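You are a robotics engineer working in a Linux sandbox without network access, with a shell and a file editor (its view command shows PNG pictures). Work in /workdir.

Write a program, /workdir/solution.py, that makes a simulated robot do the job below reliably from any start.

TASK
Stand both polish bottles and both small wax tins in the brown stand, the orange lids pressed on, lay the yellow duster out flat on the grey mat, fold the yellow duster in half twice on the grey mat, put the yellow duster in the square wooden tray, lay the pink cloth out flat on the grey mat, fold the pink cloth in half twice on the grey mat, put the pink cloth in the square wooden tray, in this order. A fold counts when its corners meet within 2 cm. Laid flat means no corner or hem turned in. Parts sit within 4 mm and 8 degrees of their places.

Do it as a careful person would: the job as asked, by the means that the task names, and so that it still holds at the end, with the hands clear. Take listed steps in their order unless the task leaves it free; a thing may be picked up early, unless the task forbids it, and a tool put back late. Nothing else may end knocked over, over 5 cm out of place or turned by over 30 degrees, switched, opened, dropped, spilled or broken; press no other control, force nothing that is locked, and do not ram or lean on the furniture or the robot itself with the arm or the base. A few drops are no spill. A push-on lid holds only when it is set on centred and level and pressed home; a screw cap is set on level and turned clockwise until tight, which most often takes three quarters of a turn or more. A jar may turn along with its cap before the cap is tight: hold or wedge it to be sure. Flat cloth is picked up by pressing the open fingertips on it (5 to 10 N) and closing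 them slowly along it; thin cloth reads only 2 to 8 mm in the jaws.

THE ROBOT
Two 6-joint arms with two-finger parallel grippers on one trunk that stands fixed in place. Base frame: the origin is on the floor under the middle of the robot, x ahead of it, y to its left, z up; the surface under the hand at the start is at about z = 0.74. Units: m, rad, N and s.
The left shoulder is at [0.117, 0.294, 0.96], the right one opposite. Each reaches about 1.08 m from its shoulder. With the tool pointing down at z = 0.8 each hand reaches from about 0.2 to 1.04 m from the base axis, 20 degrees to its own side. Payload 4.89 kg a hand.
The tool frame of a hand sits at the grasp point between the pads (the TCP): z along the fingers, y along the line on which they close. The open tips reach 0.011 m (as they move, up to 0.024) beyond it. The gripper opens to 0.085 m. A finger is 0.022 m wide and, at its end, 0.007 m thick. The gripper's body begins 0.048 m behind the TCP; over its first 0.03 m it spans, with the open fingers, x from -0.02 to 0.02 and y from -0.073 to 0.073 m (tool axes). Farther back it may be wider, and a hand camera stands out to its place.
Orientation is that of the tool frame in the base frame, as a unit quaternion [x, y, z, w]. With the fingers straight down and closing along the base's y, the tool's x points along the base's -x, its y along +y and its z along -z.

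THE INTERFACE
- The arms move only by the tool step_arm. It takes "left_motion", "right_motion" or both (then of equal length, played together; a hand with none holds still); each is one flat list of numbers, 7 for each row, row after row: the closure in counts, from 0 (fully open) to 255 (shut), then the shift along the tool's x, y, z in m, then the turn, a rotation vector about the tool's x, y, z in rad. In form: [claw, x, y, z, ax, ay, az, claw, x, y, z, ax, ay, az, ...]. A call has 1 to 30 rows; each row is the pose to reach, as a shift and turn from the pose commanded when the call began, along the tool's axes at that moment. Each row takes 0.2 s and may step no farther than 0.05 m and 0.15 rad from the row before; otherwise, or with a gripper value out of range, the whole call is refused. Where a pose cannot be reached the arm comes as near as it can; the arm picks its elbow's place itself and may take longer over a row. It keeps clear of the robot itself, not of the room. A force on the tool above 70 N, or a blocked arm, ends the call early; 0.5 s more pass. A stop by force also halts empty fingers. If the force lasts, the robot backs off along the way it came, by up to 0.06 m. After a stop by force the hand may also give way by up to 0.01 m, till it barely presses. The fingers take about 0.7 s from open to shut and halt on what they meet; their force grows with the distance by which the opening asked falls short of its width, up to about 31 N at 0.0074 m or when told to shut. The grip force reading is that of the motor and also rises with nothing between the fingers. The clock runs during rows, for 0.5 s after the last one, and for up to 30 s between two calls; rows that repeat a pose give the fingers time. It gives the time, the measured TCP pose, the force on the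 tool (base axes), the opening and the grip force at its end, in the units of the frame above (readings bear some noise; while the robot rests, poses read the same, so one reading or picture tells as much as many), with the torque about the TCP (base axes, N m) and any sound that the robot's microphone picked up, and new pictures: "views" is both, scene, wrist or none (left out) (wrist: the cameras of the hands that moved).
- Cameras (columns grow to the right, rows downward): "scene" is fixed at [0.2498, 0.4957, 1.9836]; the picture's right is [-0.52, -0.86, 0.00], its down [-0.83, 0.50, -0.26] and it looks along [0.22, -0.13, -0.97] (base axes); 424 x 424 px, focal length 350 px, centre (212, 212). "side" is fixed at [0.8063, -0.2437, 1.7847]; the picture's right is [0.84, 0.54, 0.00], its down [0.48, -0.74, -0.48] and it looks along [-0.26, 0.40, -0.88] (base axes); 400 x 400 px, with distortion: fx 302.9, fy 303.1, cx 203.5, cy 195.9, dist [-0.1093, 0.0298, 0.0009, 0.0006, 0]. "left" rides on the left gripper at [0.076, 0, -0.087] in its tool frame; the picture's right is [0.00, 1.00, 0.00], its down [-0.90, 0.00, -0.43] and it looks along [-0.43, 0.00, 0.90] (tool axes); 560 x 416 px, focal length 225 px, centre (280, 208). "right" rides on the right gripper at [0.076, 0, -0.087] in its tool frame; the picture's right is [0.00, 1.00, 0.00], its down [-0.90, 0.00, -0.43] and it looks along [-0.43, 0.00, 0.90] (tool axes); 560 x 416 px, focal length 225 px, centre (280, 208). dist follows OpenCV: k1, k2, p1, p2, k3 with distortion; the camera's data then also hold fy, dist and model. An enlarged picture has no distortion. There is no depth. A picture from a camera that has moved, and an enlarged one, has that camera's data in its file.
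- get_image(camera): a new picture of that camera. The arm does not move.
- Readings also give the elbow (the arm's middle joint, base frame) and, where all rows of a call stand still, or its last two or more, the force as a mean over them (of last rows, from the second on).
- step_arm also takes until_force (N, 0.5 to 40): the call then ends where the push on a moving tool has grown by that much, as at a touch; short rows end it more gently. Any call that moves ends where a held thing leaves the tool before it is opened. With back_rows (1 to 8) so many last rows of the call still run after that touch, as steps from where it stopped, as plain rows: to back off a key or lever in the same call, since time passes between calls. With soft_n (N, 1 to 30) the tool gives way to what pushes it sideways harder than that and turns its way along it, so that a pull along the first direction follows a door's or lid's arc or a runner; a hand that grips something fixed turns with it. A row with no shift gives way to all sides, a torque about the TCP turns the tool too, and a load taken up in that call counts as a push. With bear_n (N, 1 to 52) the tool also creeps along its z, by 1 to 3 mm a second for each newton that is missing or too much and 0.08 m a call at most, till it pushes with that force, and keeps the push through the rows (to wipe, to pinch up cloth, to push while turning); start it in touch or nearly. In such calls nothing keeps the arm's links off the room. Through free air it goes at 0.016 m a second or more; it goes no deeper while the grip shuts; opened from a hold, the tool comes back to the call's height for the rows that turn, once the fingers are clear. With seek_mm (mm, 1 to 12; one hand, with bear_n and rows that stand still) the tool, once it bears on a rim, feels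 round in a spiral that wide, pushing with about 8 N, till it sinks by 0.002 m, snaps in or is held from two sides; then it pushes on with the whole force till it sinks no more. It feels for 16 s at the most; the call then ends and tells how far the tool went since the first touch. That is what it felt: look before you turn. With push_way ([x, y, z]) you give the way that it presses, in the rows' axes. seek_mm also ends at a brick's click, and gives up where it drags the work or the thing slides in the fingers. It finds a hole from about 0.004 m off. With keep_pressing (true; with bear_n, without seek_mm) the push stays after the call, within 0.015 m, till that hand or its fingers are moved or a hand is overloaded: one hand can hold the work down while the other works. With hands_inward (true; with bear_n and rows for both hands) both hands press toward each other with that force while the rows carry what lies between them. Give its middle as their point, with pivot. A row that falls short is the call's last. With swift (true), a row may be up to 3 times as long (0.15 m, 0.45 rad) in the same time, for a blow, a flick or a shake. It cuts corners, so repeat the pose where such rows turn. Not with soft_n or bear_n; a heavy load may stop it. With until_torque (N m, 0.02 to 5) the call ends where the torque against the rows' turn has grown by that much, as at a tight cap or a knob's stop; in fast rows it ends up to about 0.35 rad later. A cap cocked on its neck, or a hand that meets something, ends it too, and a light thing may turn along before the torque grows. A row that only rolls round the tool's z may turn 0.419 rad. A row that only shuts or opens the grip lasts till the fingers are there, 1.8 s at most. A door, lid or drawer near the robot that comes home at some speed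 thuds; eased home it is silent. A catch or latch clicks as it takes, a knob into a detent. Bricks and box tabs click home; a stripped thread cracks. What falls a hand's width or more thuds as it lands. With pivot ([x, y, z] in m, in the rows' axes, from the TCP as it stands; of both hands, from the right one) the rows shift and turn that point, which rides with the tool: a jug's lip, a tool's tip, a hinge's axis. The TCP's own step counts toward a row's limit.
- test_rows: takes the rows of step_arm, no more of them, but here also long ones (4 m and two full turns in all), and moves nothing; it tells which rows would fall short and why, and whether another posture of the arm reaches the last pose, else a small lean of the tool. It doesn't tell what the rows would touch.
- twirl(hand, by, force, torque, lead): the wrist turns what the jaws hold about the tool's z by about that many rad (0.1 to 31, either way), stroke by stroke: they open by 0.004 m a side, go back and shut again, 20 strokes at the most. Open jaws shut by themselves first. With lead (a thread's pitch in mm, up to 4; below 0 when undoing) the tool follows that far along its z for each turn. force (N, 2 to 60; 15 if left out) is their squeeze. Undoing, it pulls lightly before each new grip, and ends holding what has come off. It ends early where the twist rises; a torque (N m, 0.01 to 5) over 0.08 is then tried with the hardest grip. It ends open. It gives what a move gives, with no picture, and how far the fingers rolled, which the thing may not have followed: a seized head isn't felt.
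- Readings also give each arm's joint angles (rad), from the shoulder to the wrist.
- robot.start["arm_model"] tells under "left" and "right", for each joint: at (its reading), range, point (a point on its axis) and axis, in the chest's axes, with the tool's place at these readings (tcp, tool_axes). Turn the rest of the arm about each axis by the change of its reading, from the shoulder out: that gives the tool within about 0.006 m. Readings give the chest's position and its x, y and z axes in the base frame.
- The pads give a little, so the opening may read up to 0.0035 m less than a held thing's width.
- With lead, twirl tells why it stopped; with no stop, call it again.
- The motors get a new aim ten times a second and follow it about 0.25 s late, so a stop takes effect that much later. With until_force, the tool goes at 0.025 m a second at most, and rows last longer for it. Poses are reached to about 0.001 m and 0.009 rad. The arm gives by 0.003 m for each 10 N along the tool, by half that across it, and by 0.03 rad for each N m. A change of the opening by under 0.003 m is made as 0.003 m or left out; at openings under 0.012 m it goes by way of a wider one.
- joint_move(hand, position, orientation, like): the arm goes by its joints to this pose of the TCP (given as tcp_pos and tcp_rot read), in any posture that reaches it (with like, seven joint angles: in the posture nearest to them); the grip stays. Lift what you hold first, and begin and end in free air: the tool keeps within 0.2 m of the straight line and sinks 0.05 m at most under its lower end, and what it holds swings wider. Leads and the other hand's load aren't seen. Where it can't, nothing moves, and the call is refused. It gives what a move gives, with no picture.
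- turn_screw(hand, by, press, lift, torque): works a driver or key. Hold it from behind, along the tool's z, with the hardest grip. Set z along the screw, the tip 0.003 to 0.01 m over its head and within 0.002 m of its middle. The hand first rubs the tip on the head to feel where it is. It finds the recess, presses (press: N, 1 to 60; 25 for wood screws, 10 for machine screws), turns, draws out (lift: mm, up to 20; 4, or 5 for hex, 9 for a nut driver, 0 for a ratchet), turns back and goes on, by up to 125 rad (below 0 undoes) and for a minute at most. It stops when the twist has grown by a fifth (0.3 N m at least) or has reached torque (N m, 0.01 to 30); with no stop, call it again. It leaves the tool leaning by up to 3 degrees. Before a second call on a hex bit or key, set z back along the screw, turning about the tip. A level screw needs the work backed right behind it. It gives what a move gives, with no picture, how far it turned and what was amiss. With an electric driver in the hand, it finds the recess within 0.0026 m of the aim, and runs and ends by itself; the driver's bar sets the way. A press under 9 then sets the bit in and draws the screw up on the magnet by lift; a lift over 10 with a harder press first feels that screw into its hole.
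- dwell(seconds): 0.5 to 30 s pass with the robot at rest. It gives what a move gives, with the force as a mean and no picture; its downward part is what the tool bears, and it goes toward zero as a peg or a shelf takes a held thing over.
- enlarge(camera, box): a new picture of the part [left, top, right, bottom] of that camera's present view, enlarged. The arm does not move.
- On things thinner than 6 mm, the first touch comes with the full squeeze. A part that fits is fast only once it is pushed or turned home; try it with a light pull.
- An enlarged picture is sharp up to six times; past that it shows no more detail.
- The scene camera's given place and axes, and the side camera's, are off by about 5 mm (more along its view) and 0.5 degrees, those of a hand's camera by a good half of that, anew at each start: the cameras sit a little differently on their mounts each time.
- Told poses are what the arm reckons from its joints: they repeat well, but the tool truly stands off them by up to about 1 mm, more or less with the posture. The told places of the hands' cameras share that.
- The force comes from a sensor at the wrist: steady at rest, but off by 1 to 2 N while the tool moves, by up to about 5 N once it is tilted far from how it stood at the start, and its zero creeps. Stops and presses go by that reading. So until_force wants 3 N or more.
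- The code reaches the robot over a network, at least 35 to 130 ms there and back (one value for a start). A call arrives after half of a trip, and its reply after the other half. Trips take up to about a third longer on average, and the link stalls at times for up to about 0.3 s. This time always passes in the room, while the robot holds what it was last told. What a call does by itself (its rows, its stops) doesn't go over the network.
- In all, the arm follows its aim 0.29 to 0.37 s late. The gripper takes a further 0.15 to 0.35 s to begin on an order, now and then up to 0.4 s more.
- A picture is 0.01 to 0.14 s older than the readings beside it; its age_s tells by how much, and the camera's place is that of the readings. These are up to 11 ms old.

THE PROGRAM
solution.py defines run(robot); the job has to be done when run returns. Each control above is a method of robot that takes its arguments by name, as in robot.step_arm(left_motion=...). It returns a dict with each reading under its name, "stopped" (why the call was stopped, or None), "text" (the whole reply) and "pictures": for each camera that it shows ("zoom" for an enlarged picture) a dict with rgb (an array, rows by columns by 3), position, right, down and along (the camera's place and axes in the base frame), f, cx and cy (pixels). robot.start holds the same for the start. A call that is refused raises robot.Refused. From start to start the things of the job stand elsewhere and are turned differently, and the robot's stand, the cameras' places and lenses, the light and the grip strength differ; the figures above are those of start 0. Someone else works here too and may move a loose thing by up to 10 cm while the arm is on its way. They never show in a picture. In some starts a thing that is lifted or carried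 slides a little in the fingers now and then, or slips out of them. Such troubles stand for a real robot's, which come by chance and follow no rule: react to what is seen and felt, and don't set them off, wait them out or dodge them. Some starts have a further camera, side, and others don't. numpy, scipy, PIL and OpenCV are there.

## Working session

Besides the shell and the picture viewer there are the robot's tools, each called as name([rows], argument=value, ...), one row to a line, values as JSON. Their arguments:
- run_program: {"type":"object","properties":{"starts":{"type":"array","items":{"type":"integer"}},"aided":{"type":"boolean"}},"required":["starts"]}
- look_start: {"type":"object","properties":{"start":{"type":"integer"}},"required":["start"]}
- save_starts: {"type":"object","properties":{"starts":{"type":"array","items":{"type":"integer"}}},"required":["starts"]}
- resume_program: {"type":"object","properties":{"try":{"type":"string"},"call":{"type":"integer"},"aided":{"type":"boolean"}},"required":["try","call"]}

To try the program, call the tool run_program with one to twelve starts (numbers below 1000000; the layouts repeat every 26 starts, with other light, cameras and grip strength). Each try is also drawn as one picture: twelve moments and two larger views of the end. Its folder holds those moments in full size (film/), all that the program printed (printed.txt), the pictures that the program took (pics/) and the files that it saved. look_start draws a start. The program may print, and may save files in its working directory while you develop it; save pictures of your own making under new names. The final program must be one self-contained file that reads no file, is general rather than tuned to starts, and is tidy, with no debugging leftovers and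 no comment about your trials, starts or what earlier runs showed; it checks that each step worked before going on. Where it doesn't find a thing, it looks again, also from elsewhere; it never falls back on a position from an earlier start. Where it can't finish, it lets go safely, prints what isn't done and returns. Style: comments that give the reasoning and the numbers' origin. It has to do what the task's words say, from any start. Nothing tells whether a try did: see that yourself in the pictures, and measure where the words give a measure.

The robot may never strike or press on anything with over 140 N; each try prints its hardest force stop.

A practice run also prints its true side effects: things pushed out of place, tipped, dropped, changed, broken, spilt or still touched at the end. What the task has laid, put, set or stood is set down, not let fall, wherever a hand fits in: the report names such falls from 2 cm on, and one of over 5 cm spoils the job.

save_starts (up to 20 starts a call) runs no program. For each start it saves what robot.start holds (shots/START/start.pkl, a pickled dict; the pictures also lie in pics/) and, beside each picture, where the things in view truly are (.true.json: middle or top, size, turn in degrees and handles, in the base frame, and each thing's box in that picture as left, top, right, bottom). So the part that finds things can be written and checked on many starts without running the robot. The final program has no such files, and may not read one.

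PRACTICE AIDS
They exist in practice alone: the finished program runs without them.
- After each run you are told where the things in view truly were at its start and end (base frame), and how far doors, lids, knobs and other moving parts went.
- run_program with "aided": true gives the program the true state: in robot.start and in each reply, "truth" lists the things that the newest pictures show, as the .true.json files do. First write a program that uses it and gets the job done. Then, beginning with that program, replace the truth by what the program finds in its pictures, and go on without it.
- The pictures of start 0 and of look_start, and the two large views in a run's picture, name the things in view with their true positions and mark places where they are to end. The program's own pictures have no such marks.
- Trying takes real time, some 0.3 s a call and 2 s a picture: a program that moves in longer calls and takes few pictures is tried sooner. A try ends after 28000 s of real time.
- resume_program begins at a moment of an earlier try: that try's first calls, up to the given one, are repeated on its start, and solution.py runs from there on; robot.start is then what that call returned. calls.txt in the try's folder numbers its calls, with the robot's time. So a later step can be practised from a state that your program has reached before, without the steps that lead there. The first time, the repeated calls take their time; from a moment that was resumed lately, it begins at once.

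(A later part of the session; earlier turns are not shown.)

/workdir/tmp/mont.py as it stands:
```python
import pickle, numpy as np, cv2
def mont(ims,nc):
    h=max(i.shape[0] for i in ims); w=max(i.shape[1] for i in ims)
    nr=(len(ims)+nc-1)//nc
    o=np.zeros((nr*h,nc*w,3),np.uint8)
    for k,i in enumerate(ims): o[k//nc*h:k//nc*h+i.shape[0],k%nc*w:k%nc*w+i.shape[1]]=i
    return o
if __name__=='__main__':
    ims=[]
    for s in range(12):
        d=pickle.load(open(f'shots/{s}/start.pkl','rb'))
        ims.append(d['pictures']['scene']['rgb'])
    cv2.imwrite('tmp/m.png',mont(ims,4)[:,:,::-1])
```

```bash
cd /workdir && cat src/50_scan.py src/60_cloth.py
```

```text
# ---------------------------------------------------------------------------------------------
# Seeing a cloth: its outline and its height, from several views of one hand camera
# ---------------------------------------------------------------------------------------------
@dataclass(frozen=True)
class Fabric:
    name: str
    side: float     # of the square, as measured in pictures of it lying flat

    def colour(self, red, blue, light):
        """By log colour ratios against the mat. Where the pink one's stripes cross it is nearly
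        neutral, but twice as bright as the mat."""
        if self is YELLOW:
            return (blue < -0.55) & (red > 0.03) & (red < -0.45 * blue)
        return (red > np.where(light > 0.45, 0.035, 0.11)) & (blue > -0.085)


YELLOW, PINK = Fabric('yellow duster', 0.293), Fabric('pink cloth', 0.311)
STEP = 0.002        # spacing of the points of an outline


def sweep_heights(views, grid, levels):
    """For each cell the level on which the views' fine textures agree best, and how well."""
    grains = [view.grain() * view.free() for view in views]
    window = 0.0025 / grid.cell
    scores = []
    for z in levels:
        maps = [grid.draw(view, grain, z) for view, grain in zip(views, grains)]
        joint = cv2.GaussianBlur(sum(maps) ** 2, (0, 0), window)
        apart = cv2.GaussianBlur(sum(m * m for m in maps), (0, 0), window)
        scores.append((joint / (apart + 1e-6) - 1) / (len(views) - 1))
    scores = np.array(scores)
    best = np.clip(scores.argmax(axis=0), 1, len(levels) - 2)
    samples = [np.take_along_axis(scores, (best + k)[None], 0)[0] for k in (-1, 0, 1)]
    return np.interp(best + peak_shift(*samples), np.arange(len(levels)), levels), samples[1]


def largest_patch(mask):
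    """The largest connected part of a mask, with its holes filled, and its contour in cells."""
    mask = cv2.morphologyEx(mask.astype(np.uint8), cv2.MORPH_OPEN, np.ones((3, 3), np.uint8))
    contours = cv2.findContours(mask, cv2.RETR_EXTERNAL, cv2.CHAIN_APPROX_NONE)[0]
    if not contours:
        raise Trouble('the cloth is not in view')
    contour = max(contours, key=cv2.contourArea)
    return cv2.drawContours(np.zeros_like(mask), [contour], 0, 1, -1) > 0, contour[:, 0]


@dataclass
class Corner:
    """A tip of the outline. merit, 0 to 1, tells how much it looks like a bare corner of the cloth."""
    index: int
    xy: np.ndarray
    arms: tuple     # the ways that the outline takes from here, forward and backward
    angle: float
    merit: float


class Hem:
    """One of the four sides of a cloth that lies more or less open, or of a folded one."""

    def __init__(self, scan, first, last):
        count = max((last - first) % len(scan.outline), 12)
        self.points = scan.stretch(first, count + 1)
        self.ends = self.points[[0, -1]]
        self.length = dist(*self.ends)
        self.along = unit(self.ends[1] - self.ends[0])
        self.inward = across(self.along)
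        self.middle = self.points[np.argmin(np.abs((self.points - self.ends.mean(axis=0)) @ self.along))]
        self.bow = np.abs((self.points - self.ends[0]) @ self.inward).max()
        self.rim = scan.stretch(first, count + 1, scan.rim)
        self.merits = [max((c.merit for c in scan.corners if dist(c.xy, end) < 0.012), default=0) for end in self.ends]


class Scan:
    """The cloth as it lies. The outline runs anticlockwise; rim is the height just inside it."""

    def __init__(self, views, grey, fabric, centre, half, floor=MAT_Z):
        self.views, self.grey, self.fabric = views, grey, fabric
        self.grid = grid = Grid(centre, half, 0.001)
        levels = floor + np.r_[np.arange(-0.006, 0.03, 0.001), np.arange(0.03, 0.07, 0.0015)]
        z, self.trust = sweep_heights(views, grid, levels)
        z = cv2.medianBlur(z.astype(np.float32), 5)
        colour = [fabric.colour(*view.chroma(grey)).astype(np.float32) for view in views]
        seen = [grid.draw(view, view.free(), z) for view in views]
        votes = sum(s * grid.draw(view, c, z) for view, c, s in zip(views, colour, seen))
        self.mask, contour = largest_patch(cv2.GaussianBlur(votes / np.maximum(sum(seen), 1), (0, 0), 1) > 0.55)
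        self.photo = grid.draw(views[0], views[0].rgb, z)  # dev
        self.area = self.mask.sum() * grid.cell ** 2
        self.middle = grid.points()[self.mask].mean(axis=0)
        self.height = z - self.ground(z, floor)
        self.trace(contour)
        self.corners = self.find_corners()

    def ground(self, z, floor):
        """The bare surface round the cloth as the cameras see it, so that their errors cancel."""
        gap = cv2.distanceTransform((~self.mask).astype(np.uint8), cv2.DIST_L2, 3) * self.grid.cell
        bare = (gap > 0.012) & (gap < 0.05) & (self.trust > 0.5) & (np.abs(z - floor) < 0.005)
        if bare.sum() < 2000:
            return floor
        terms = np.dstack([self.grid.points() - self.middle, np.ones(z.shape)])
        fit = least_squares(lambda c: terms[bare][::7] @ c - z[bare][::7], [0, 0, floor], loss='cauchy', f_scale=0.001)
        return terms @ fit.x

    def trace(self, contour):
        line = self.grid.xy(contour[::-1] if cv2.contourArea(contour, oriented=True) < 0 else contour)
        line = sum(np.roll(line, k, axis=0) for k in range(-2, 3)) / 5
        line = np.vstack([line, line[:1]])
        run = np.r_[0, np.cumsum(np.linalg.norm(np.diff(line, axis=0), axis=1))]
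        marks = np.arange(0, run[-1] - STEP / 2, STEP)
        self.outline = np.column_stack([np.interp(marks, run, line[:, k]) for k in (0, 1)])
        chord = np.roll(self.outline, -4, axis=0) - np.roll(self.outline, 4, axis=0)
        self.inward = across(chord.T).T / np.linalg.norm(chord, axis=1, keepdims=True)
        rim = np.median([self.grid.read(self.height, self.outline + depth * self.inward)
                         for depth in (0.004, 0.006, 0.008, 0.010, 0.012)], axis=0)
        self.rim = np.median([np.roll(rim, k) for k in range(-3, 4)], axis=0)

    def stretch(self, start, count, values=None):
        """count points of the outline (or their values) from start on; backward if count < 0."""
        values = self.outline if values is None else values
        return values[(start + np.sign(count) * np.arange(abs(count))) % len(values)]

    def find_corners(self):
        ahead, behind = (np.roll(self.outline, -k, axis=0) - self.outline for k in (9, -9))
        angles = (bearing(behind.T) - bearing(ahead.T)) % (2 * np.pi)
        least = np.min([np.roll(angles, k) for k in range(-8, 9)], axis=0)
        corners = []
        for index in np.flatnonzero((angles == least) & (angles < 2.5)):
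            arms, wobble, lines = [], 0, []
            for sense in (1, -1):
                points = self.stretch(index + 3 * sense, 15 * sense)
                arm = unit(points[-4:].mean(axis=0) - points[:4].mean(axis=0))
                wobble = max(wobble, np.ptp(points @ across(arm)))
                arms.append(arm)
                lines.append((across(arm), points.mean(axis=0) @ across(arm)))
            angle = (bearing(arms[1]) - bearing(arms[0])) % (2 * np.pi)
            meet = np.linalg.lstsq([line[0] for line in lines], [line[1] for line in lines], rcond=None)[0]
            blunt = dist(meet, self.outline[index])
            rim = np.percentile(self.stretch(index - 14, 29, self.rim), 80)
            # A bare corner is square, sharp, straight-sided and lies low; a fold stands over 10 mm high.
            doubt = np.array([(abs(angle - np.pi / 2) - 0.12) / 0.3, (blunt - 0.004) / 0.005,
                              (wobble - 0.002) / 0.004, (rim - 0.004) / 0.005])
            merit = float(np.exp(-np.sum(np.maximum(doubt, 0) ** 2)))
            corners.append(Corner(index, meet if blunt < 0.005 else self.outline[index], tuple(arms), angle, merit))
        return corners

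    def hems(self):
        """The outline cut into four, anticlockwise, at its farthest points along the diagonals."""
        tilt = np.radians(cv2.minAreaRect(np.float32(self.outline * 1000))[2])
        ends = [int(np.argmax(self.outline @ way(tilt + (k + 0.5) * np.pi / 2))) for k in range(4)]
        return [Hem(self, a, b) for a, b in zip(ends, np.roll(ends, -1))]

    def picture(self, truth=None, marks=()):  # dev
        a = self.photo[:, :, ::-1].copy()  # dev
        b = cv2.applyColorMap(np.clip((self.height + 0.002) / 0.024 * 255, 0, 255).astype('u1'), cv2.COLORMAP_TURBO)  # dev
        b[~self.mask] //= 3  # dev
        px = lambda p: tuple(int(round(x)) for x in self.grid.cells(np.array(p)[:2]))  # dev
        for p, r in zip(self.outline, self.rim):  # dev
            cv2.circle(a, px(p), 0, (0, 255, 0) if r < 0.005 else (255, 255, 0) if r < 0.008 else (0, 0, 255), -1)  # dev
        for c in self.corners:  # dev
            cv2.putText(a, '%d' % (c.merit * 99), px(c.xy), 0, 0.45, (255, 255, 255), 1)  # dev
        for i, p in enumerate(truth['own_corners'] if truth else []):  # dev
            cv2.circle(b, px(p), 5, (255, 255, 255), 1); cv2.putText(b, '%d' % i, px(np.array(p)[:2] + 0.005), 0, 0.45, (255, 255, 255), 1)  # dev
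        for p, d in marks:  # dev
            cv2.line(a, px(p - d), px(p + d), (255, 0, 0), 2)  # dev
        return np.vstack([a, b])  # dev


# ---------------------------------------------------------------------------------------------
# Handling a cloth. Paths are planned for the tips of the shut fingers.
# ---------------------------------------------------------------------------------------------
TIPS = tip_reach(0.0)
PINCH_GAP = 0.036       # gathers a tuck about 15 mm high
EMPTY = 0.0014          # shut jaws read up to 1.2 mm, a single layer 1.6 mm, a tuck 2.3 mm or more
CLOTH = 0.29            # a cloth's side, roughly; only the first plans rest on it


@dataclass
class Grip:
    """A place to pinch and the direction in which the jaws close there."""
    xy: np.ndarray
    closing: float


def hem_grip(point, inward, end=0):
    """A grip that closes across a hem, with the outer fingertip on its last 5 mm. end is +1 or -1
    if the hem stops at point, going anticlockwise or clockwise."""
    return Grip(point + (PINCH_GAP / 2 + 0.005) * inward + end * 0.013 * across(inward), bearing(inward))


def doubt(excess, scale):
    """1 while a measure keeps within its limit, falling off as it exceeds it."""
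    return float(np.exp(-(max(excess, 0) / scale) ** 2))


def cleanness(scan, grip):
    """How likely the fingertips are to meet a single layer there and nothing else."""
    along = way(grip.closing)
    spots = np.array([grip.xy + s * along + t * across(along)
                      for s in np.linspace(-0.02, 0.024, 9) for t in (-0.009, 0, 0.009)])
    on_cloth = scan.grid.read(scan.mask, spots)
    if on_cloth.mean() < 0.6:
        return 0.0
    return 0.1 + 0.9 * doubt(np.percentile(scan.grid.read(scan.height, spots)[on_cloth], 85) - 0.006, 0.007)


def rank_pairs(scan):
    """Pairs of grips for two hands, most promising first, as (worth, grip, grip, whole hem).

    Hung from two neighbouring corners the cloth falls flat. Hung from any fair length of one
    hem it shows the opposite hem with both its corners. Other pairs only spread it a little.
    """
    count = len(scan.outline)
    tips = {corner.index: corner for corner in scan.corners}
    spots = sorted(set(tips) | {i for i in range(0, count, 5) if all(abs(wrap(i - k, count)) > 7 for k in tips)})

    def grip_at(index, sense):
        """For a hem that runs on from here along the outline (sense 1) or against it."""
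        if index in tips:
            return hem_grip(tips[index].xy, across(tips[index].arms[sense < 0] * sense), -sense)
        return hem_grip(scan.outline[index], scan.inward[index])

    grips = {(i, sense): grip_at(i, sense) for i in spots for sense in (1, -1)}
    clean = {key: cleanness(scan, grip) for key, grip in grips.items()}
    pairs = []
    for a, b in itertools.permutations(spots, 2):
        steps, span = (b - a) % count, dist(grips[a, 1].xy, grips[b, -1].xy)
        if not 0.06 < span < CLOTH + 0.01 or steps > count / 2:
            continue
        along = unit(scan.outline[b] - scan.outline[a])
        bow = (scan.stretch(a, steps) - scan.outline[a]) @ across(along)
        raised_part = np.mean(scan.stretch(a, steps, scan.rim) > 0.0065)
        # An outward bulge hides a corner; an inward one may be just a pleat in the hem.
        one_hem = doubt(-bow.min() - 0.012, 0.018) * doubt(bow.max() - 0.015, 0.03) * doubt(raised_part - 0.2, 0.3)
        merits = [tips[i].merit if i in tips else 0 for i in (a, b)]
        both = merits[0] * merits[1]
        between = any(c.merit > 0.4 and 0 < (c.index - a) % count < steps for c in scan.corners)
        whole = both * max(one_hem, 0.0 if between else 0.55)
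        part = (1 - both) * one_hem * (span + 0.1 * sum(merits))
        single = clean[a, 1] * clean[b, -1]
        pairs.append((whole * single + part * single ** 0.2, grips[a, 1], grips[b, -1], whole > 0.3))
    return sorted((pair for pair in pairs if pair[0] > 0.04), key=lambda pair: -pair[0])


def lay_curve(length):
    """(ground covered, height) for laying down a cloth that hangs this long.

    The hands move on faster than they sink at first, so that the lower edge trails and is not
    run over, and end with a short level pull that draws out the slack.
    """
    return np.array([[0, length + 0.02], [0.3 * length, 0.88 * length], [length + 0.03, 0.035], [length + 0.06, 0.03]])


@dataclass
class Hang:
    """A plan to lift a cloth with two hands and lay it down again."""
    starts: dict        # the fingertips' poses at the pinches
    turn: float         # how far the cloth is turned in the air
    apart: float        # how far each hand leans away from the other
    length: float       # how far the cloth hangs down
    pull: np.ndarray    # the way that the hands go as they lay it down
    end: np.ndarray     # where the middle between them stops

    def outward(self, hand, t=1.0):
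        return SIDE[hand] * way(bearing(self.starts[LEFT] - self.starts[RIGHT]) + t * self.turn)

    def yaw(self, hand):
        """The hand's yaw in the air: square to the taut line between the hands."""
        yaw = self.starts[hand][3] + self.turn
        return yaw - wrap(yaw - bearing(self.pull), np.pi / 2)

    def rise(self, hand):
        start = self.starts[hand]
        here = (self.starts[LEFT] + self.starts[RIGHT])[:2] / 2
        there = self.end - lay_curve(self.length)[-1, 0] * self.pull
        path = []
        for t in np.linspace(0, 1, 5):
            out = self.outward(hand, t)
            z = MAT_Z + 0.04 + self.length * (1 if t else 0.65)
            path.append(pose(here + t * (there - here) + dist(start[:2], here) * out, z,
                             start[3] + t * (self.yaw(hand) - start[3]), -self.apart * out))
        return path

    def descent(self, hand, width):
        curve, out = lay_curve(self.length), self.outward(hand)
        return [pose(self.end + (run - curve[-1, 0]) * self.pull + width / 2 * out, MAT_Z + z,
                     self.yaw(hand), -self.apart * out) for run, z in curve]


class Cloth:
    def __init__(self, rig, fabric):
        self.rig, self.fabric = rig, fabric
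        self.place = rig.mat + [-0.03, 0.42]    # where to look first: the bench left of the mat
        self.count = 0  # dev
        # The part of the mat where both arms work best: near the robot and near its middle.
        low, high = rig.mat - MAT_HALF + CLOTH / 2 + [0.045, 0.035], rig.mat + MAT_HALF - CLOTH / 2 - 0.035
        self.site = np.clip([0.55, 0.0], low, high)

    # ----- seeing

    def locate(self):
        """Finds the cloth in a wide view, trying further places if it is not where it was left."""
        rig = self.rig
        bench = Grid(rig.mat + BENCH.mean(axis=0), (BENCH[1] - BENCH[0]) / 2 + [0.05, 0], 0.004)
        for centre in (self.place, rig.mat, rig.mat + [-0.1, 0.35], rig.mat + [0.1, 0.3], rig.mat + [0, -0.25]):
            rig.travel({LEFT: rig.vantage(LEFT, centre, 0.55, heading(LEFT, centre))}, JAW, hold=1)
            view = rig.look(LEFT)
            colour = bench.draw(view, self.fabric.colour(*view.chroma(rig.grey[LEFT])) * view.free(), MAT_Z + 0.01)
            if (colour > 0.5).sum() * bench.cell ** 2 > 0.006:      # a tight heap covers twice that
                self.place = bench.points()[largest_patch(colour > 0.5)[0]].mean(axis=0)
                return
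        raise Trouble('the %s was not found' % self.fabric.name)

    def scan(self):
        """Four views 14 cm apart from 0.5 m up give the heights to about a millimetre."""
        rig = self.rig
        rig.travel({RIGHT: rig.park(RIGHT)}, JAW)
        for _ in range(3):
            views = []
            aside = min(0, rig.corner[1] - 0.3 - self.place[1])     # room for the arm by the wall
            for dx, dy in ((0, -0.07), (-0.07, 0), (0, 0.07), (0.06, 0)):
                goal = rig.vantage(LEFT, self.place, 0.5, 0.0, (dx, dy + aside))
                if rig.clearance({LEFT: goal}) > 0.005:
                    rig.travel({LEFT: goal}, JAW, hold=2)
                    views.append(rig.look_at(LEFT, self.place, 0.22))
            try:
                if len(views) < 2:
                    raise Trouble('no two views are to be had')
                scan = Scan(views, rig.grey[LEFT], self.fabric, self.place, 0.26)
                if np.abs(scan.outline - self.place).max() < 0.25 and dist(scan.middle, self.place) < 0.09:
                    self.place = scan.middle
                    self.truth = next((t for t in rig.truth or [] if t['name'] == self.fabric.name), None)  # dev
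                    self.count += 1  # dev
                    pickle.dump(dict(views=[v.picture for v in views], mount=rig.mount[LEFT], grey=rig.grey[LEFT], centre=scan.grid.origin + 0.26, truth=self.truth, name=self.fabric.name), open('scan_%s%02d.pkl' % (self.fabric.name[0], self.count), 'wb'))  # dev
                    note('scan', self.count, rig.state['time'], round(time.time() - _T0), 'area %.4f' % scan.area, [round(c.merit, 2) for c in scan.corners], self.truth and (self.truth['lies_open'], self.truth['own_corners']))  # dev
                    self.show(scan)  # dev
                    return scan
            except Trouble:
                pass
            self.locate()
        raise Trouble('the %s could not be made out' % self.fabric.name)

    def show(self, scan, grips=()):  # dev
        cv2.imwrite('scan_%s%02d.png' % (self.fabric.name[0], self.count), scan.picture(self.truth, [(g.xy, way(g.closing) * PINCH_GAP / 2) for g in grips]))  # dev

    # ----- planning

    def pinch_pose(self, hand, grip, yaw, lean=0.0):
        """The fingertips' pose for a grip, leaning as near as it can to so much toward the hand's
        front. It leans only about the line of closing, so that both tips stay on the cloth; None
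        if that does not bring it into reach."""
        leans = lean + np.array([0, 1, -1, 2, -2, 3, -3, 4, -4, 5, -5]) * 0.11
        poses = np.array([pose(grip.xy, MAT_Z, yaw, by * way(yaw)) for by in leans if abs(by) < 0.6])
        low, high = (Posture(hand, backed(raised(poses, by), TIPS)) for by in (0, 0.05))
        good = low.in_reach() & high.in_reach() & (low.room(self.rig.corner) > 0.008)
        return poses[good.argmax()] if good.any() else None

    def pinch_poses(self, hand, grip, turn=0.0, lean=(0, 0)):
        """The same for either way round of the hand, as long as it can still turn by so much."""
        neutral = heading(hand, grip.xy) - turn / 2
        first = neutral + wrap(grip.closing - np.pi / 2 - neutral, np.pi)
        yaws = (first, first - np.pi * np.sign(first - neutral + 1e-9))
        poses = [self.pinch_pose(hand, grip, yaw, way(yaw) @ lean) for yaw in yaws]
        return [q for q in poses if q is not None]

    def tool_paths(self, paths, step=0.04):
        """Dense paths of the TCPs for waypoints of the fingertips."""
        return {hand: within_reach(hand, path, TIPS) for hand, path in blend(paths, step).items()}

    def strain(self, paths):
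        """What speaks against these paths of the fingertips: lean, wrist roll, or no room at all."""
        dense = self.tool_paths(paths, 0.09)
        if self.rig.clearance(dense) < 0.004:
            return np.inf
        return sum(np.linalg.norm(path[:, 4:], axis=1).max() + 0.1 * np.abs(Posture(hand, path).roll).max()
                   for hand, path in dense.items())

    def plan_hang(self, grips, length, width, layouts):
        """The easiest way to give two grips to the hands and lay the cloth down in one of the
        layouts (turn, pull, end), or None."""
        best = (np.inf, None)
        for (turn, pull, end), order in itertools.product(layouts, (grips, grips[::-1])):
            line = unit(order[0].xy - order[1].xy)
            if abs(turn) > 2.2 or min(line[1], way(bearing(line) + turn)[1]) < -0.75:   # crossed arms
                continue
            for apart in (0, 0.2, 0.3, 0.4):
                ways = [self.pinch_poses(hand, grip, turn, -apart * SIDE[hand] * line) for hand, grip in zip(HANDS, order)]
                for poses in itertools.product(*ways) if 2 * apart < best[0] else ():
                    hang = Hang(dict(zip(HANDS, poses)), turn, apart, length, pull, end)
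                    paths = {hand: [hang.starts[hand], *hang.rise(hand), *hang.descent(hand, width)] for hand in HANDS}
                    best = min(best, (self.strain(paths) + 0.1 * abs(turn), hang), key=lambda b: b[0])
        return best[1]

    def plan_pair(self, first, second, whole, flip=False):
        """For grips on a hem, with the cloth to the left of the line from the first to the second."""
        side = self.fabric.side
        body = bearing(across(second.xy - first.xy))
        layouts = [(wrap(bearing(pull if flip else -pull) - body), pull, self.site + [0.04 * (pull[0] > 0), 0] + (side / 2 - 0.04) * pull)
                   for pull in (way(0), way(np.pi))]
        return self.plan_hang((first, second), side if whole else side + 0.05, side - 0.03 if whole else dist(first.xy, second.xy), layouts)

    # ----- acting

    def tips(self, hand):
        return backed(self.rig.pose(hand), -TIPS)

    def go(self, paths, step=0.04, **options):
        """Moves the fingertips on from where they are."""
        paths = {hand: [self.tips(hand), *np.atleast_2d(path)] for hand, path in paths.items()}
        return self.rig.move(self.tool_paths(paths, step), step=0.049, **options)

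    def pinch(self, starts, heights=None, gap=PINCH_GAP, force=6):
        """Presses the open fingertips on the cloth, shuts them and checks the catch a little higher."""
        rig = self.rig
        over = {hand: backed(raised(q, 0.012 + (heights or {}).get(hand, 0)), TIPS) for hand, q in starts.items()}
        rig.travel({hand: raised(q, 0.035) for hand, q in over.items()}, gap, floor=0.88)
        rig.move(over)
        rig.move({hand: backed(raised(q, -0.004), TIPS) for hand, q in starts.items()}, step=0.004, until_force=4)
        note('  touch', rig.state['time'], [self.tips(h)[2] for h in starts])  # dev
        rig.move({hand: rig.pose(hand) for hand in starts}, hold=2, bear_n=force)
        note('  bear', rig.state['time'], [(self.tips(h)[2].round(4), rig.force(h)[2]) for h in starts])  # dev
        rig.move({hand: [np.r_[rig.pose(hand), g] for g in np.linspace(gap, 0, 4)[1:]] for hand in starts}, bear_n=force)
        note('  shut', rig.state['time'], [(self.tips(h)[2].round(4), rig.force(h)[2], rig.gap(h)) for h in starts])  # dev
        rig.move({hand: [raised(rig.pose(hand), z) for z in (0.004, 0.008, 0.012, 0.03)] for hand in starts})
        note('  lifted', rig.state['time'], [(rig.gap(h), rig.state[h + '_grip_force']) for h in starts])  # dev
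        if any(rig.gap(hand) < EMPTY for hand in starts):
            self.put_down(list(starts))
            raise Trouble('a pinch caught nothing')

    def put_down(self, hands, gap=PINCH_GAP + 0.01):
        """Lowers the hands to the cloth, opens them and leaves straight up."""
        self.go({hand: at_height(self.tips(hand), MAT_Z + 0.005) for hand in hands}, 0.02)
        self.rig.set_gap(hands, gap)
        self.go({hand: raised(self.tips(hand), 0.08) for hand in hands})

    def check_hold(self, hands):
        if any(self.rig.gap(hand) < EMPTY for hand in hands):
            raise Trouble('the cloth has slipped out')

    def stretch(self, most):
        """Draws the hands apart till the cloth between them is taut; returns their distance."""
        tips = {hand: self.tips(hand) for hand in HANDS}
        line = tips[LEFT][:2] - tips[RIGHT][:2]
        more = (most - np.linalg.norm(line)) / 2
        if more > 0.002:
            self.go({hand: q + np.r_[SIDE[hand] * more * unit(line), 0, 0, 0, 0] for hand, q in tips.items()}, 0.003, until_force=3)
        width = dist(self.tips(LEFT)[:2], self.tips(RIGHT)[:2])
        note('  stretch', self.rig.state['time'], np.linalg.norm(line), width, [(self.rig.force(h), self.rig.gap(h)) for h in HANDS])  # dev
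        self.check_hold(HANDS)
        return width

    def hang(self, plan, most, gap=PINCH_GAP):
        """Lifts the cloth, draws it out to so wide at most, and lays it down but for the held edge."""
        self.pinch(plan.starts, gap=gap)
        self.go({hand: plan.rise(hand) for hand in HANDS})
        width = self.stretch(most)
        self.go({hand: plan.descent(hand, width - 0.003) for hand in HANDS}, 0.035)
        self.place = plan.end - 0.4 * plan.length * plan.pull

    def spread_by_one(self, scan):
        """The left hand hangs the cloth from a tip and draws it over the mat from right to left,
        which leaves the lowest corner lying bare where both hands can reach it."""
        rig = self.rig
        curve = lay_curve(0.37)
        pull = way(np.radians(80))
        begin = self.site - 0.27 * pull
        options = []
        for corner in scan.corners:
            inward = unit(corner.arms[0] + corner.arms[1])
            for grip in (Grip(corner.xy + 0.028 * inward, bearing(inward)),
                         Grip(corner.xy + 0.03 * inward, bearing(across(inward)))):
                options.append(((0.2 + corner.merit) * cleanness(scan, grip), grip))
        options += [(0, Grip(scan.middle, closing)) for closing in (0, np.pi / 2)]
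        for _, grip in sorted(options, key=lambda option: -option[0]):
            for start in self.pinch_poses(LEFT, grip):
                path = [start, raised(start, 0.05), pose(grip.xy + 0.3 * (begin - grip.xy), MAT_Z + 0.36, start[3]),
                        pose(begin, MAT_Z + 0.45, 0)]
                path += [pose(begin + run * pull, MAT_Z + z, 0) for run, z in curve]
                if self.strain({LEFT: path}) < np.inf:
                    self.show(scan, [grip])  # dev
                    self.pinch({LEFT: start}, {LEFT: float(scan.grid.read(scan.height, grip.xy))})
                    self.go({LEFT: path[2:]})
                    self.place = self.site
                    self.put_down([LEFT])
                    return
        raise Trouble('no grip on the %s is within reach' % self.fabric.name)

    def is_flat(self, scan):
        """Four sharp, low corners at a full side from each other, with low hems between them."""
        return all(min(hem.merits) > 0.3 and hem.length > self.fabric.side - 0.013 and hem.bow < 0.013
                   and np.percentile(hem.rim, 92) < 0.0062 for hem in scan.hems())

    def open_up(self, scan):
        on_mat = np.all(np.abs(scan.middle - self.rig.mat) < MAT_HALF)
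        for worth, first, second, whole in rank_pairs(scan)[:12] if on_mat else []:
            plan = self.plan_pair(first, second, whole)
            if plan:
                note('  pair', round(worth, 2), whole, plan.turn, plan.pull, plan.apart)  # dev
                self.show(scan, [first, second])  # dev
                self.hang(plan, self.fabric.side - 0.022)
                self.put_down(HANDS)
                return
        self.spread_by_one(scan)
```

```bash
cd /workdir && cat exp/c2.py; cat build.sh; cat tmp/ls.py tmp/sv.py tmp/mv.py
```

```text
class X(Cloth):
    def shift(self, plan, steps, **options):
        """steps: (forward, outward, height, gap or None, lean forward)"""
        base = {h: self.tips(h) for h in HANDS}
        paths = {}
        for h in HANDS:
            paths[h] = []
            for f, o, z, g, lean in steps:
                q = base[h].copy()
                q[:2] += f * plan.pull + o * plan.outward(h)
                if z is not None: q[2] = MAT_Z + z + 0.011 * np.sin(plan.apart)
                q[4:] += lean * plan.pull
                q = within_reach(h, q, TIPS)
                paths[h].append(q if g is None else np.r_[q, g])
        return self.rig.move(paths, options.pop('step', 0.02), **options)

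    def touch(self, hands, force=3):
        rig = self.rig
        rig.move({h: backed(at_height(self.tips(h), MAT_Z - 0.004), TIPS) for h in hands}, step=0.004, until_force=3.5)
        rig.move({h: rig.pose(h) for h in hands}, hold=1, bear_n=force)

    def peek(self):
        self.rig.look(LEFT, [130, 100, 430, 330])

    def final_lay(self, scan, v):
        hems = scan.hems()
        order = sorted(hems, key=lambda h: np.percentile(h.rim, 90) * 100 + h.bow * 30 - min(h.merits) - 0.1 * abs(h.along[1]))
        for hem in order:
            a, b = hem.ends
            if v == 2:
                grips = [Grip(a + 0.013 * hem.inward + 0.024 * hem.along, bearing(hem.along)), Grip(b + 0.013 * hem.inward - 0.024 * hem.along, bearing(hem.along))]
            else:
                grips = [hem_grip(a, hem.inward, -1), hem_grip(b, hem.inward, 1)]
                if v == 3:
                    for g in grips: g.xy = g.xy - 0.012 * hem.inward
            plan = self.plan_pair(*grips, True, flip=v == 1)
            if plan: break
        else:
            raise Trouble('no plan')
        self.show(scan, grips)
        note('LAY', v, plan.turn, plan.pull, plan.apart)
        self.hang(plan, self.fabric.side - (0.024 if v != 2 else 0.08))
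        self.peek()
        if v == 0:
            self.shift(plan, [(-0.012, 0, 0.012, None, 0), (-0.02, 0, 0.006, None, 0)])
            self.touch(HANDS)
            self.shift(plan, [(0.01, 0, None, 0.02, 0), (0.02, 0, None, 0.036, 0), (0.04, 0, None, 0.036, 0)], bear_n=3, step=0.01)
        elif v == 1:
            self.shift(plan, [(0.012, 0, 0.006, None, 0)])
            self.rig.set_gap(HANDS, 0.02)
            self.peek()
            self.shift(plan, [(0.055, 0, 0.006, None, 0)], step=0.01)
        elif v == 2:
            self.shift(plan, [(0.015, 0, 0.008, None, 0)])
            self.touch(HANDS)
            self.shift(plan, [(0, 0.01, None, 0.02, 0), (0, 0.02, None, 0.04, 0)], bear_n=3, step=0.01)
        elif v == 3:
            self.shift(plan, [(0.015, 0, 0.006, None, 0)])
            self.rig.set_gap(HANDS, 0.04)
        elif v == 4:
            self.shift(plan, [(0.0, 0, 0.03, None, 0.6), (0.008, 0, 0.012, None, 0.6)])
            self.peek()
            self.rig.set_gap(HANDS, 0.03)
        self.peek()
        self.rig.withdraw({h: raised(self.rig.pose(h), 0.08) for h in HANDS})

    def drag(self, scan):
        hems = scan.hems()
        k = int(np.argmax([np.percentile(h.rim, 90) + h.bow / 3 for h in hems]))
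        hem = hems[(k + 2) % 4]
        a, b = hem.ends
        grips = [Grip(a + 0.015 * hem.inward + 0.045 * hem.along, bearing(hem.along)), Grip(b + 0.015 * hem.inward - 0.045 * hem.along, bearing(hem.along))]
        go = np.r_[-0.06 * hem.inward, 0, 0, 0, 0]
        best = (np.inf, None)
        for order in (grips, grips[::-1]):
            for poses in itertools.product(*(self.pinch_poses(h, g) for h, g in zip(HANDS, order))):
                best = min(best, (self.strain({h: [q, q + go] for h, q in zip(HANDS, poses)}), poses), key=lambda b: b[0])
        if best[1] is None or np.any(np.abs(hem.middle + go[:2] - self.rig.mat) > MAT_HALF + 0.02):
            return False
        note('DRAG', go)
        self.show(scan, grips)
        rig = self.rig
        starts = dict(zip(HANDS, best[1]))
        rig.travel({h: backed(raised(q, 0.04), TIPS) for h, q in starts.items()}, 0.02, floor=0.88)
        self.go({h: raised(q, 0.012) for h, q in starts.items()})
        self.touch(HANDS, 4)
        rig.move({h: rig.pose(h) + go for h in HANDS}, step=0.01, bear_n=4)
        note('  dragged', [rig.force(h) for h in HANDS])
        rig.withdraw({h: raised(rig.pose(h), 0.08) for h in HANDS})
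        self.place = self.place + go[:2]
        return True

    def fold1(self, scan):
        hems = scan.hems()
        side = self.fabric.side
        k = int(abs(hems[1].along[0]) > abs(hems[0].along[0]))
        grips = [Grip(h.middle + 0.014 * h.inward, bearing(h.along)) for h in (hems[k], hems[k + 2])]
        turn = wrap(np.pi / 2 - bearing(grips[0].xy - grips[1].xy), np.pi)
        centre = self.site - [0.02, 0]
        plan = self.plan_hang(grips, side / 2, side - 0.028, [(turn, p, centre + (side / 4 - 0.025) * p) for p in (way(0), way(np.pi))])
        note('FOLD1', plan and (plan.turn, plan.pull, plan.apart))
        if not plan: raise Trouble('no plan')
        self.show(scan, grips)
        self.hang(plan, 0)
        self.shift(plan, [(0.015, 0, 0.008, None, 0)])
        self.peek()
        self.rig.set_gap(HANDS, 0.04)
        self.peek()
        self.rig.withdraw({h: raised(self.rig.pose(h), 0.08) for h in HANDS})
        self.place = centre

    def fold2(self, scan, v):
        hems = scan.hems()
        side = self.fabric.side
        k = int(hems[1].length > hems[0].length)
        grips = [Grip(h.middle + 0.018 * h.inward, bearing(h.along)) for h in (hems[k], hems[k + 2])]
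        line = bearing(grips[0].xy - grips[1].xy)
        centre = self.site - [0.0, 0.02]
        layouts = [(wrap(bearing(p) + np.pi / 2 - line, np.pi), p, centre + (side / 4 - 0.025) * p) for p in (way(np.pi / 2), way(-np.pi / 2), way(0), way(np.pi))]
        plan = self.plan_hang(grips, side / 2, dist(grips[0].xy, grips[1].xy), layouts)
        note('FOLD2', plan and (plan.turn, plan.pull, plan.apart))
        if not plan: raise Trouble('no plan')
        self.show(scan, grips)
        self.hang(plan, 0, gap=(0.04, 0.055)[v])
        self.shift(plan, [(0.015, 0, 0.010, None, 0)])
        self.peek()
        self.rig.set_gap(HANDS, 0.045)
        self.peek()
        self.rig.withdraw({h: raised(self.rig.pose(h), 0.08) for h in HANDS})
        self.place = centre

    def transfer(self, scan, v, tray):
        rig = self.rig
        hems = scan.hems()
        rig.travel({LEFT: rig.park(LEFT)})
        grip = Grip(scan.middle, bearing(hems[v].along))
        start = self.pinch_poses(RIGHT, grip)[0]
        note('TRANSFER', v, start)
        self.show(scan, [grip])
        self.pinch({RIGHT: start}, {RIGHT: 0.01}, gap=0.06, force=8)
        yaw = start[3] - wrap(start[3], np.pi / 2)
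        end = pose(tray, 0.747 + 0.012, yaw)
        self.go({RIGHT: [at_height(start, 0.88)]})
        rig.look(RIGHT); self.robot_pic()
        self.go({RIGHT: [at_height(start, 0.96), at_height(end, 0.96), at_height(end, 0.86)]})
        self.go({RIGHT: [end]}, 0.02)
        rig.move({RIGHT: raised(rig.pose(RIGHT), -0.015)}, step=0.004, until_force=3.5)
        rig.move({RIGHT: [np.r_[rig.pose(RIGHT), g] for g in (0.02, 0.04, 0.06)]}, bear_n=4)
        rig.withdraw({RIGHT: within_reach(RIGHT, raised(rig.pose(RIGHT), 0.2))})
        rig.look(RIGHT)
        note('TRAY', [t for t in rig.truth if t['name'] == self.fabric.name])

    def robot_pic(self):
        self.rig.robot.get_image(camera='side' if 'side' in self.rig.robot.start['pictures'] else 'scene')


def run(robot):
    rig = Rig(robot)
    h = int(round(robot.start['pictures']['scene']['position'][0] * 1e4))
    rng = np.random.default_rng(h)
    rig.survey()
    pickle.dump((rig.mount, rig.grey, rig.mat), open('rig.pkl', 'wb'))
    c = X(rig, YELLOW if h % 2 else PINK)
    variants = list(rng.permutation(5)) * 4
    c.locate()
    last, lays = None, 0
    for n in range(12):
        try:
            scan = c.scan()
            open_ = scan.area > 0.78 * c.fabric.side ** 2
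            flat = open_ and c.is_flat(scan)
            if open_:
                note('  hems', flat, [(round(x.length, 3), round(x.bow, 3), round(np.percentile(x.rim, 92), 4), np.round(x.merits, 1)) for x in scan.hems()])
            if flat and (lays >= 3 or n >= 8) or n == 11:
                break
            if not open_:
                c.open_up(scan); last = 'open'
            elif not flat and last != 'drag' and rng.random() < 0.5 and c.drag(scan):
                last = 'drag'
            else:
                last = 'lay'; lays += 1
                c.final_lay(scan, int(variants.pop()))
        except Trouble as e:
            note('TROUBLE', e)
            c.put_down([hand for hand in HANDS if rig.opening[hand] < 0.01] or [LEFT])
    try:
        if open_:
            c.fold1(scan)
            scan = c.scan()
            c.fold2(scan, int(rng.integers(2)))
            scan = c.scan()
            c.transfer(scan, int(rng.integers(2)), rig.mat + [0.18, -0.415])
    except Trouble as e:
        note('FAILED', e)
    note('end', rig.state['time'], time.time() - _T0)
#!/bin/bash
# ./build.sh exp/x.py : dev build with that main;  ./build.sh dev : real main with logs;  ./build.sh final
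cd /workdir
case "$1" in
 final) cat src/*.py | grep -v '# dev$' | python3 -c "
import sys,re
s=sys.stdin.read(); s=re.sub(r'\n{4,}','\n\n\n',s); print(s.rstrip())" > solution.py ;;
 dev) cat src/*.py > solution.py ;;
 *) cat src/*.py "$@" > solution.py ;;
esac
python3 -m py_compile solution.py && cp solution.py tmp/sol.py
import sys,re,glob
for d in sys.argv[1:]:
    out=[]
    for l in open(f'runs/{d}/log.txt'):
        l=l.strip().replace('np.float64','').replace('array','')
        if l.startswith('scan'):
            m=re.match(r'scan (\d+) \S+ \d+ area (\S+)',l); o=re.search(r'\((0\.\d+|1\.0), \[\[',l); out.append(f'#{m[1]}:{o[1] if o else "?"}')
        elif l.startswith('hems'): out.append('FLAT' if 'True' in l else '')
        elif l.startswith('LAY'): out.append('L'+l.split()[1])
        elif l.startswith('pair'): out.append('P'+l.split()[1])
        elif l.startswith(('DRAG','FOLD','TRANSFER')): out.append(l.split()[0])
        elif l.startswith(('TROUBLE','FAILED')): out.append('!'+l[8:50].replace('stopped in row','row').replace('the held thing left the tool','LEFT'))
        elif l.startswith('end'): out.append(l[:16])
    print(d,' '.join(x for x in out if x))
"""sv.py ncols scale mode dir:a-b ...   (mode p photo, h height, b both)"""
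import sys,glob,cv2,numpy as np,os
sys.path.insert(0,'tmp')
from mont import mont
nc=int(sys.argv[1]); sc=float(sys.argv[2]); mode=sys.argv[3]; ims=[]
for a in sys.argv[4:]:
    d,_,r=a.partition(':')
    fs=sorted(glob.glob(f'runs/{d}/scan_*.png'),key=lambda f:(os.path.basename(f)[5]!='y',f))
    if r:
        keep=[]
        for part in r.split(','):
            pre=part[0] if part[0] in 'yp' else ''; part=part[len(pre):]
            lo,_,hi=part.partition('-'); keep+=[f for f in fs if int(lo)<=int(f[-6:-4])<=int(hi or lo) and os.path.basename(f)[5:].startswith(pre)]
        fs=keep
    for f in fs:
        im=cv2.imread(f); n=im.shape[1]; c=int(os.environ.get('CROP',45))
        p,h=im[c:n-c,c:n-c],im[n+c:2*n-c,c:n-c]
        im={'p':p,'h':h,'b':np.vstack([p,h])}[mode]
        im=cv2.resize(im,None,fx=sc,fy=sc,interpolation=cv2.INTER_AREA if sc<1 else cv2.INTER_CUBIC)
        cv2.putText(im,d.split('start')[1]+':'+f[-7:-4],(3,12),0,0.42,(255,255,255),1); ims.append(im)
cv2.imwrite('tmp/m.png',mont(ims,nc))
#!/usr/bin/env python3
"""montage: mv.py ncols scale files..."""
import sys, cv2, numpy as np, os
sys.path.insert(0,os.path.dirname(__file__))
from mont import mont
nc=int(sys.argv[1]); sc=float(sys.argv[2]); ims=[]
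for f in sys.argv[3:]:
    im=cv2.imread(f)
    im=cv2.resize(im,None,fx=sc,fy=sc,interpolation=cv2.INTER_AREA if sc<1 else cv2.INTER_CUBIC)
    cv2.putText(im,os.path.basename(f)[:-4],(3,12),0,0.42,(255,255,255),1)
    ims.append(im)
cv2.imwrite('/workdir/tmp/m.png',mont(ims,nc))
```

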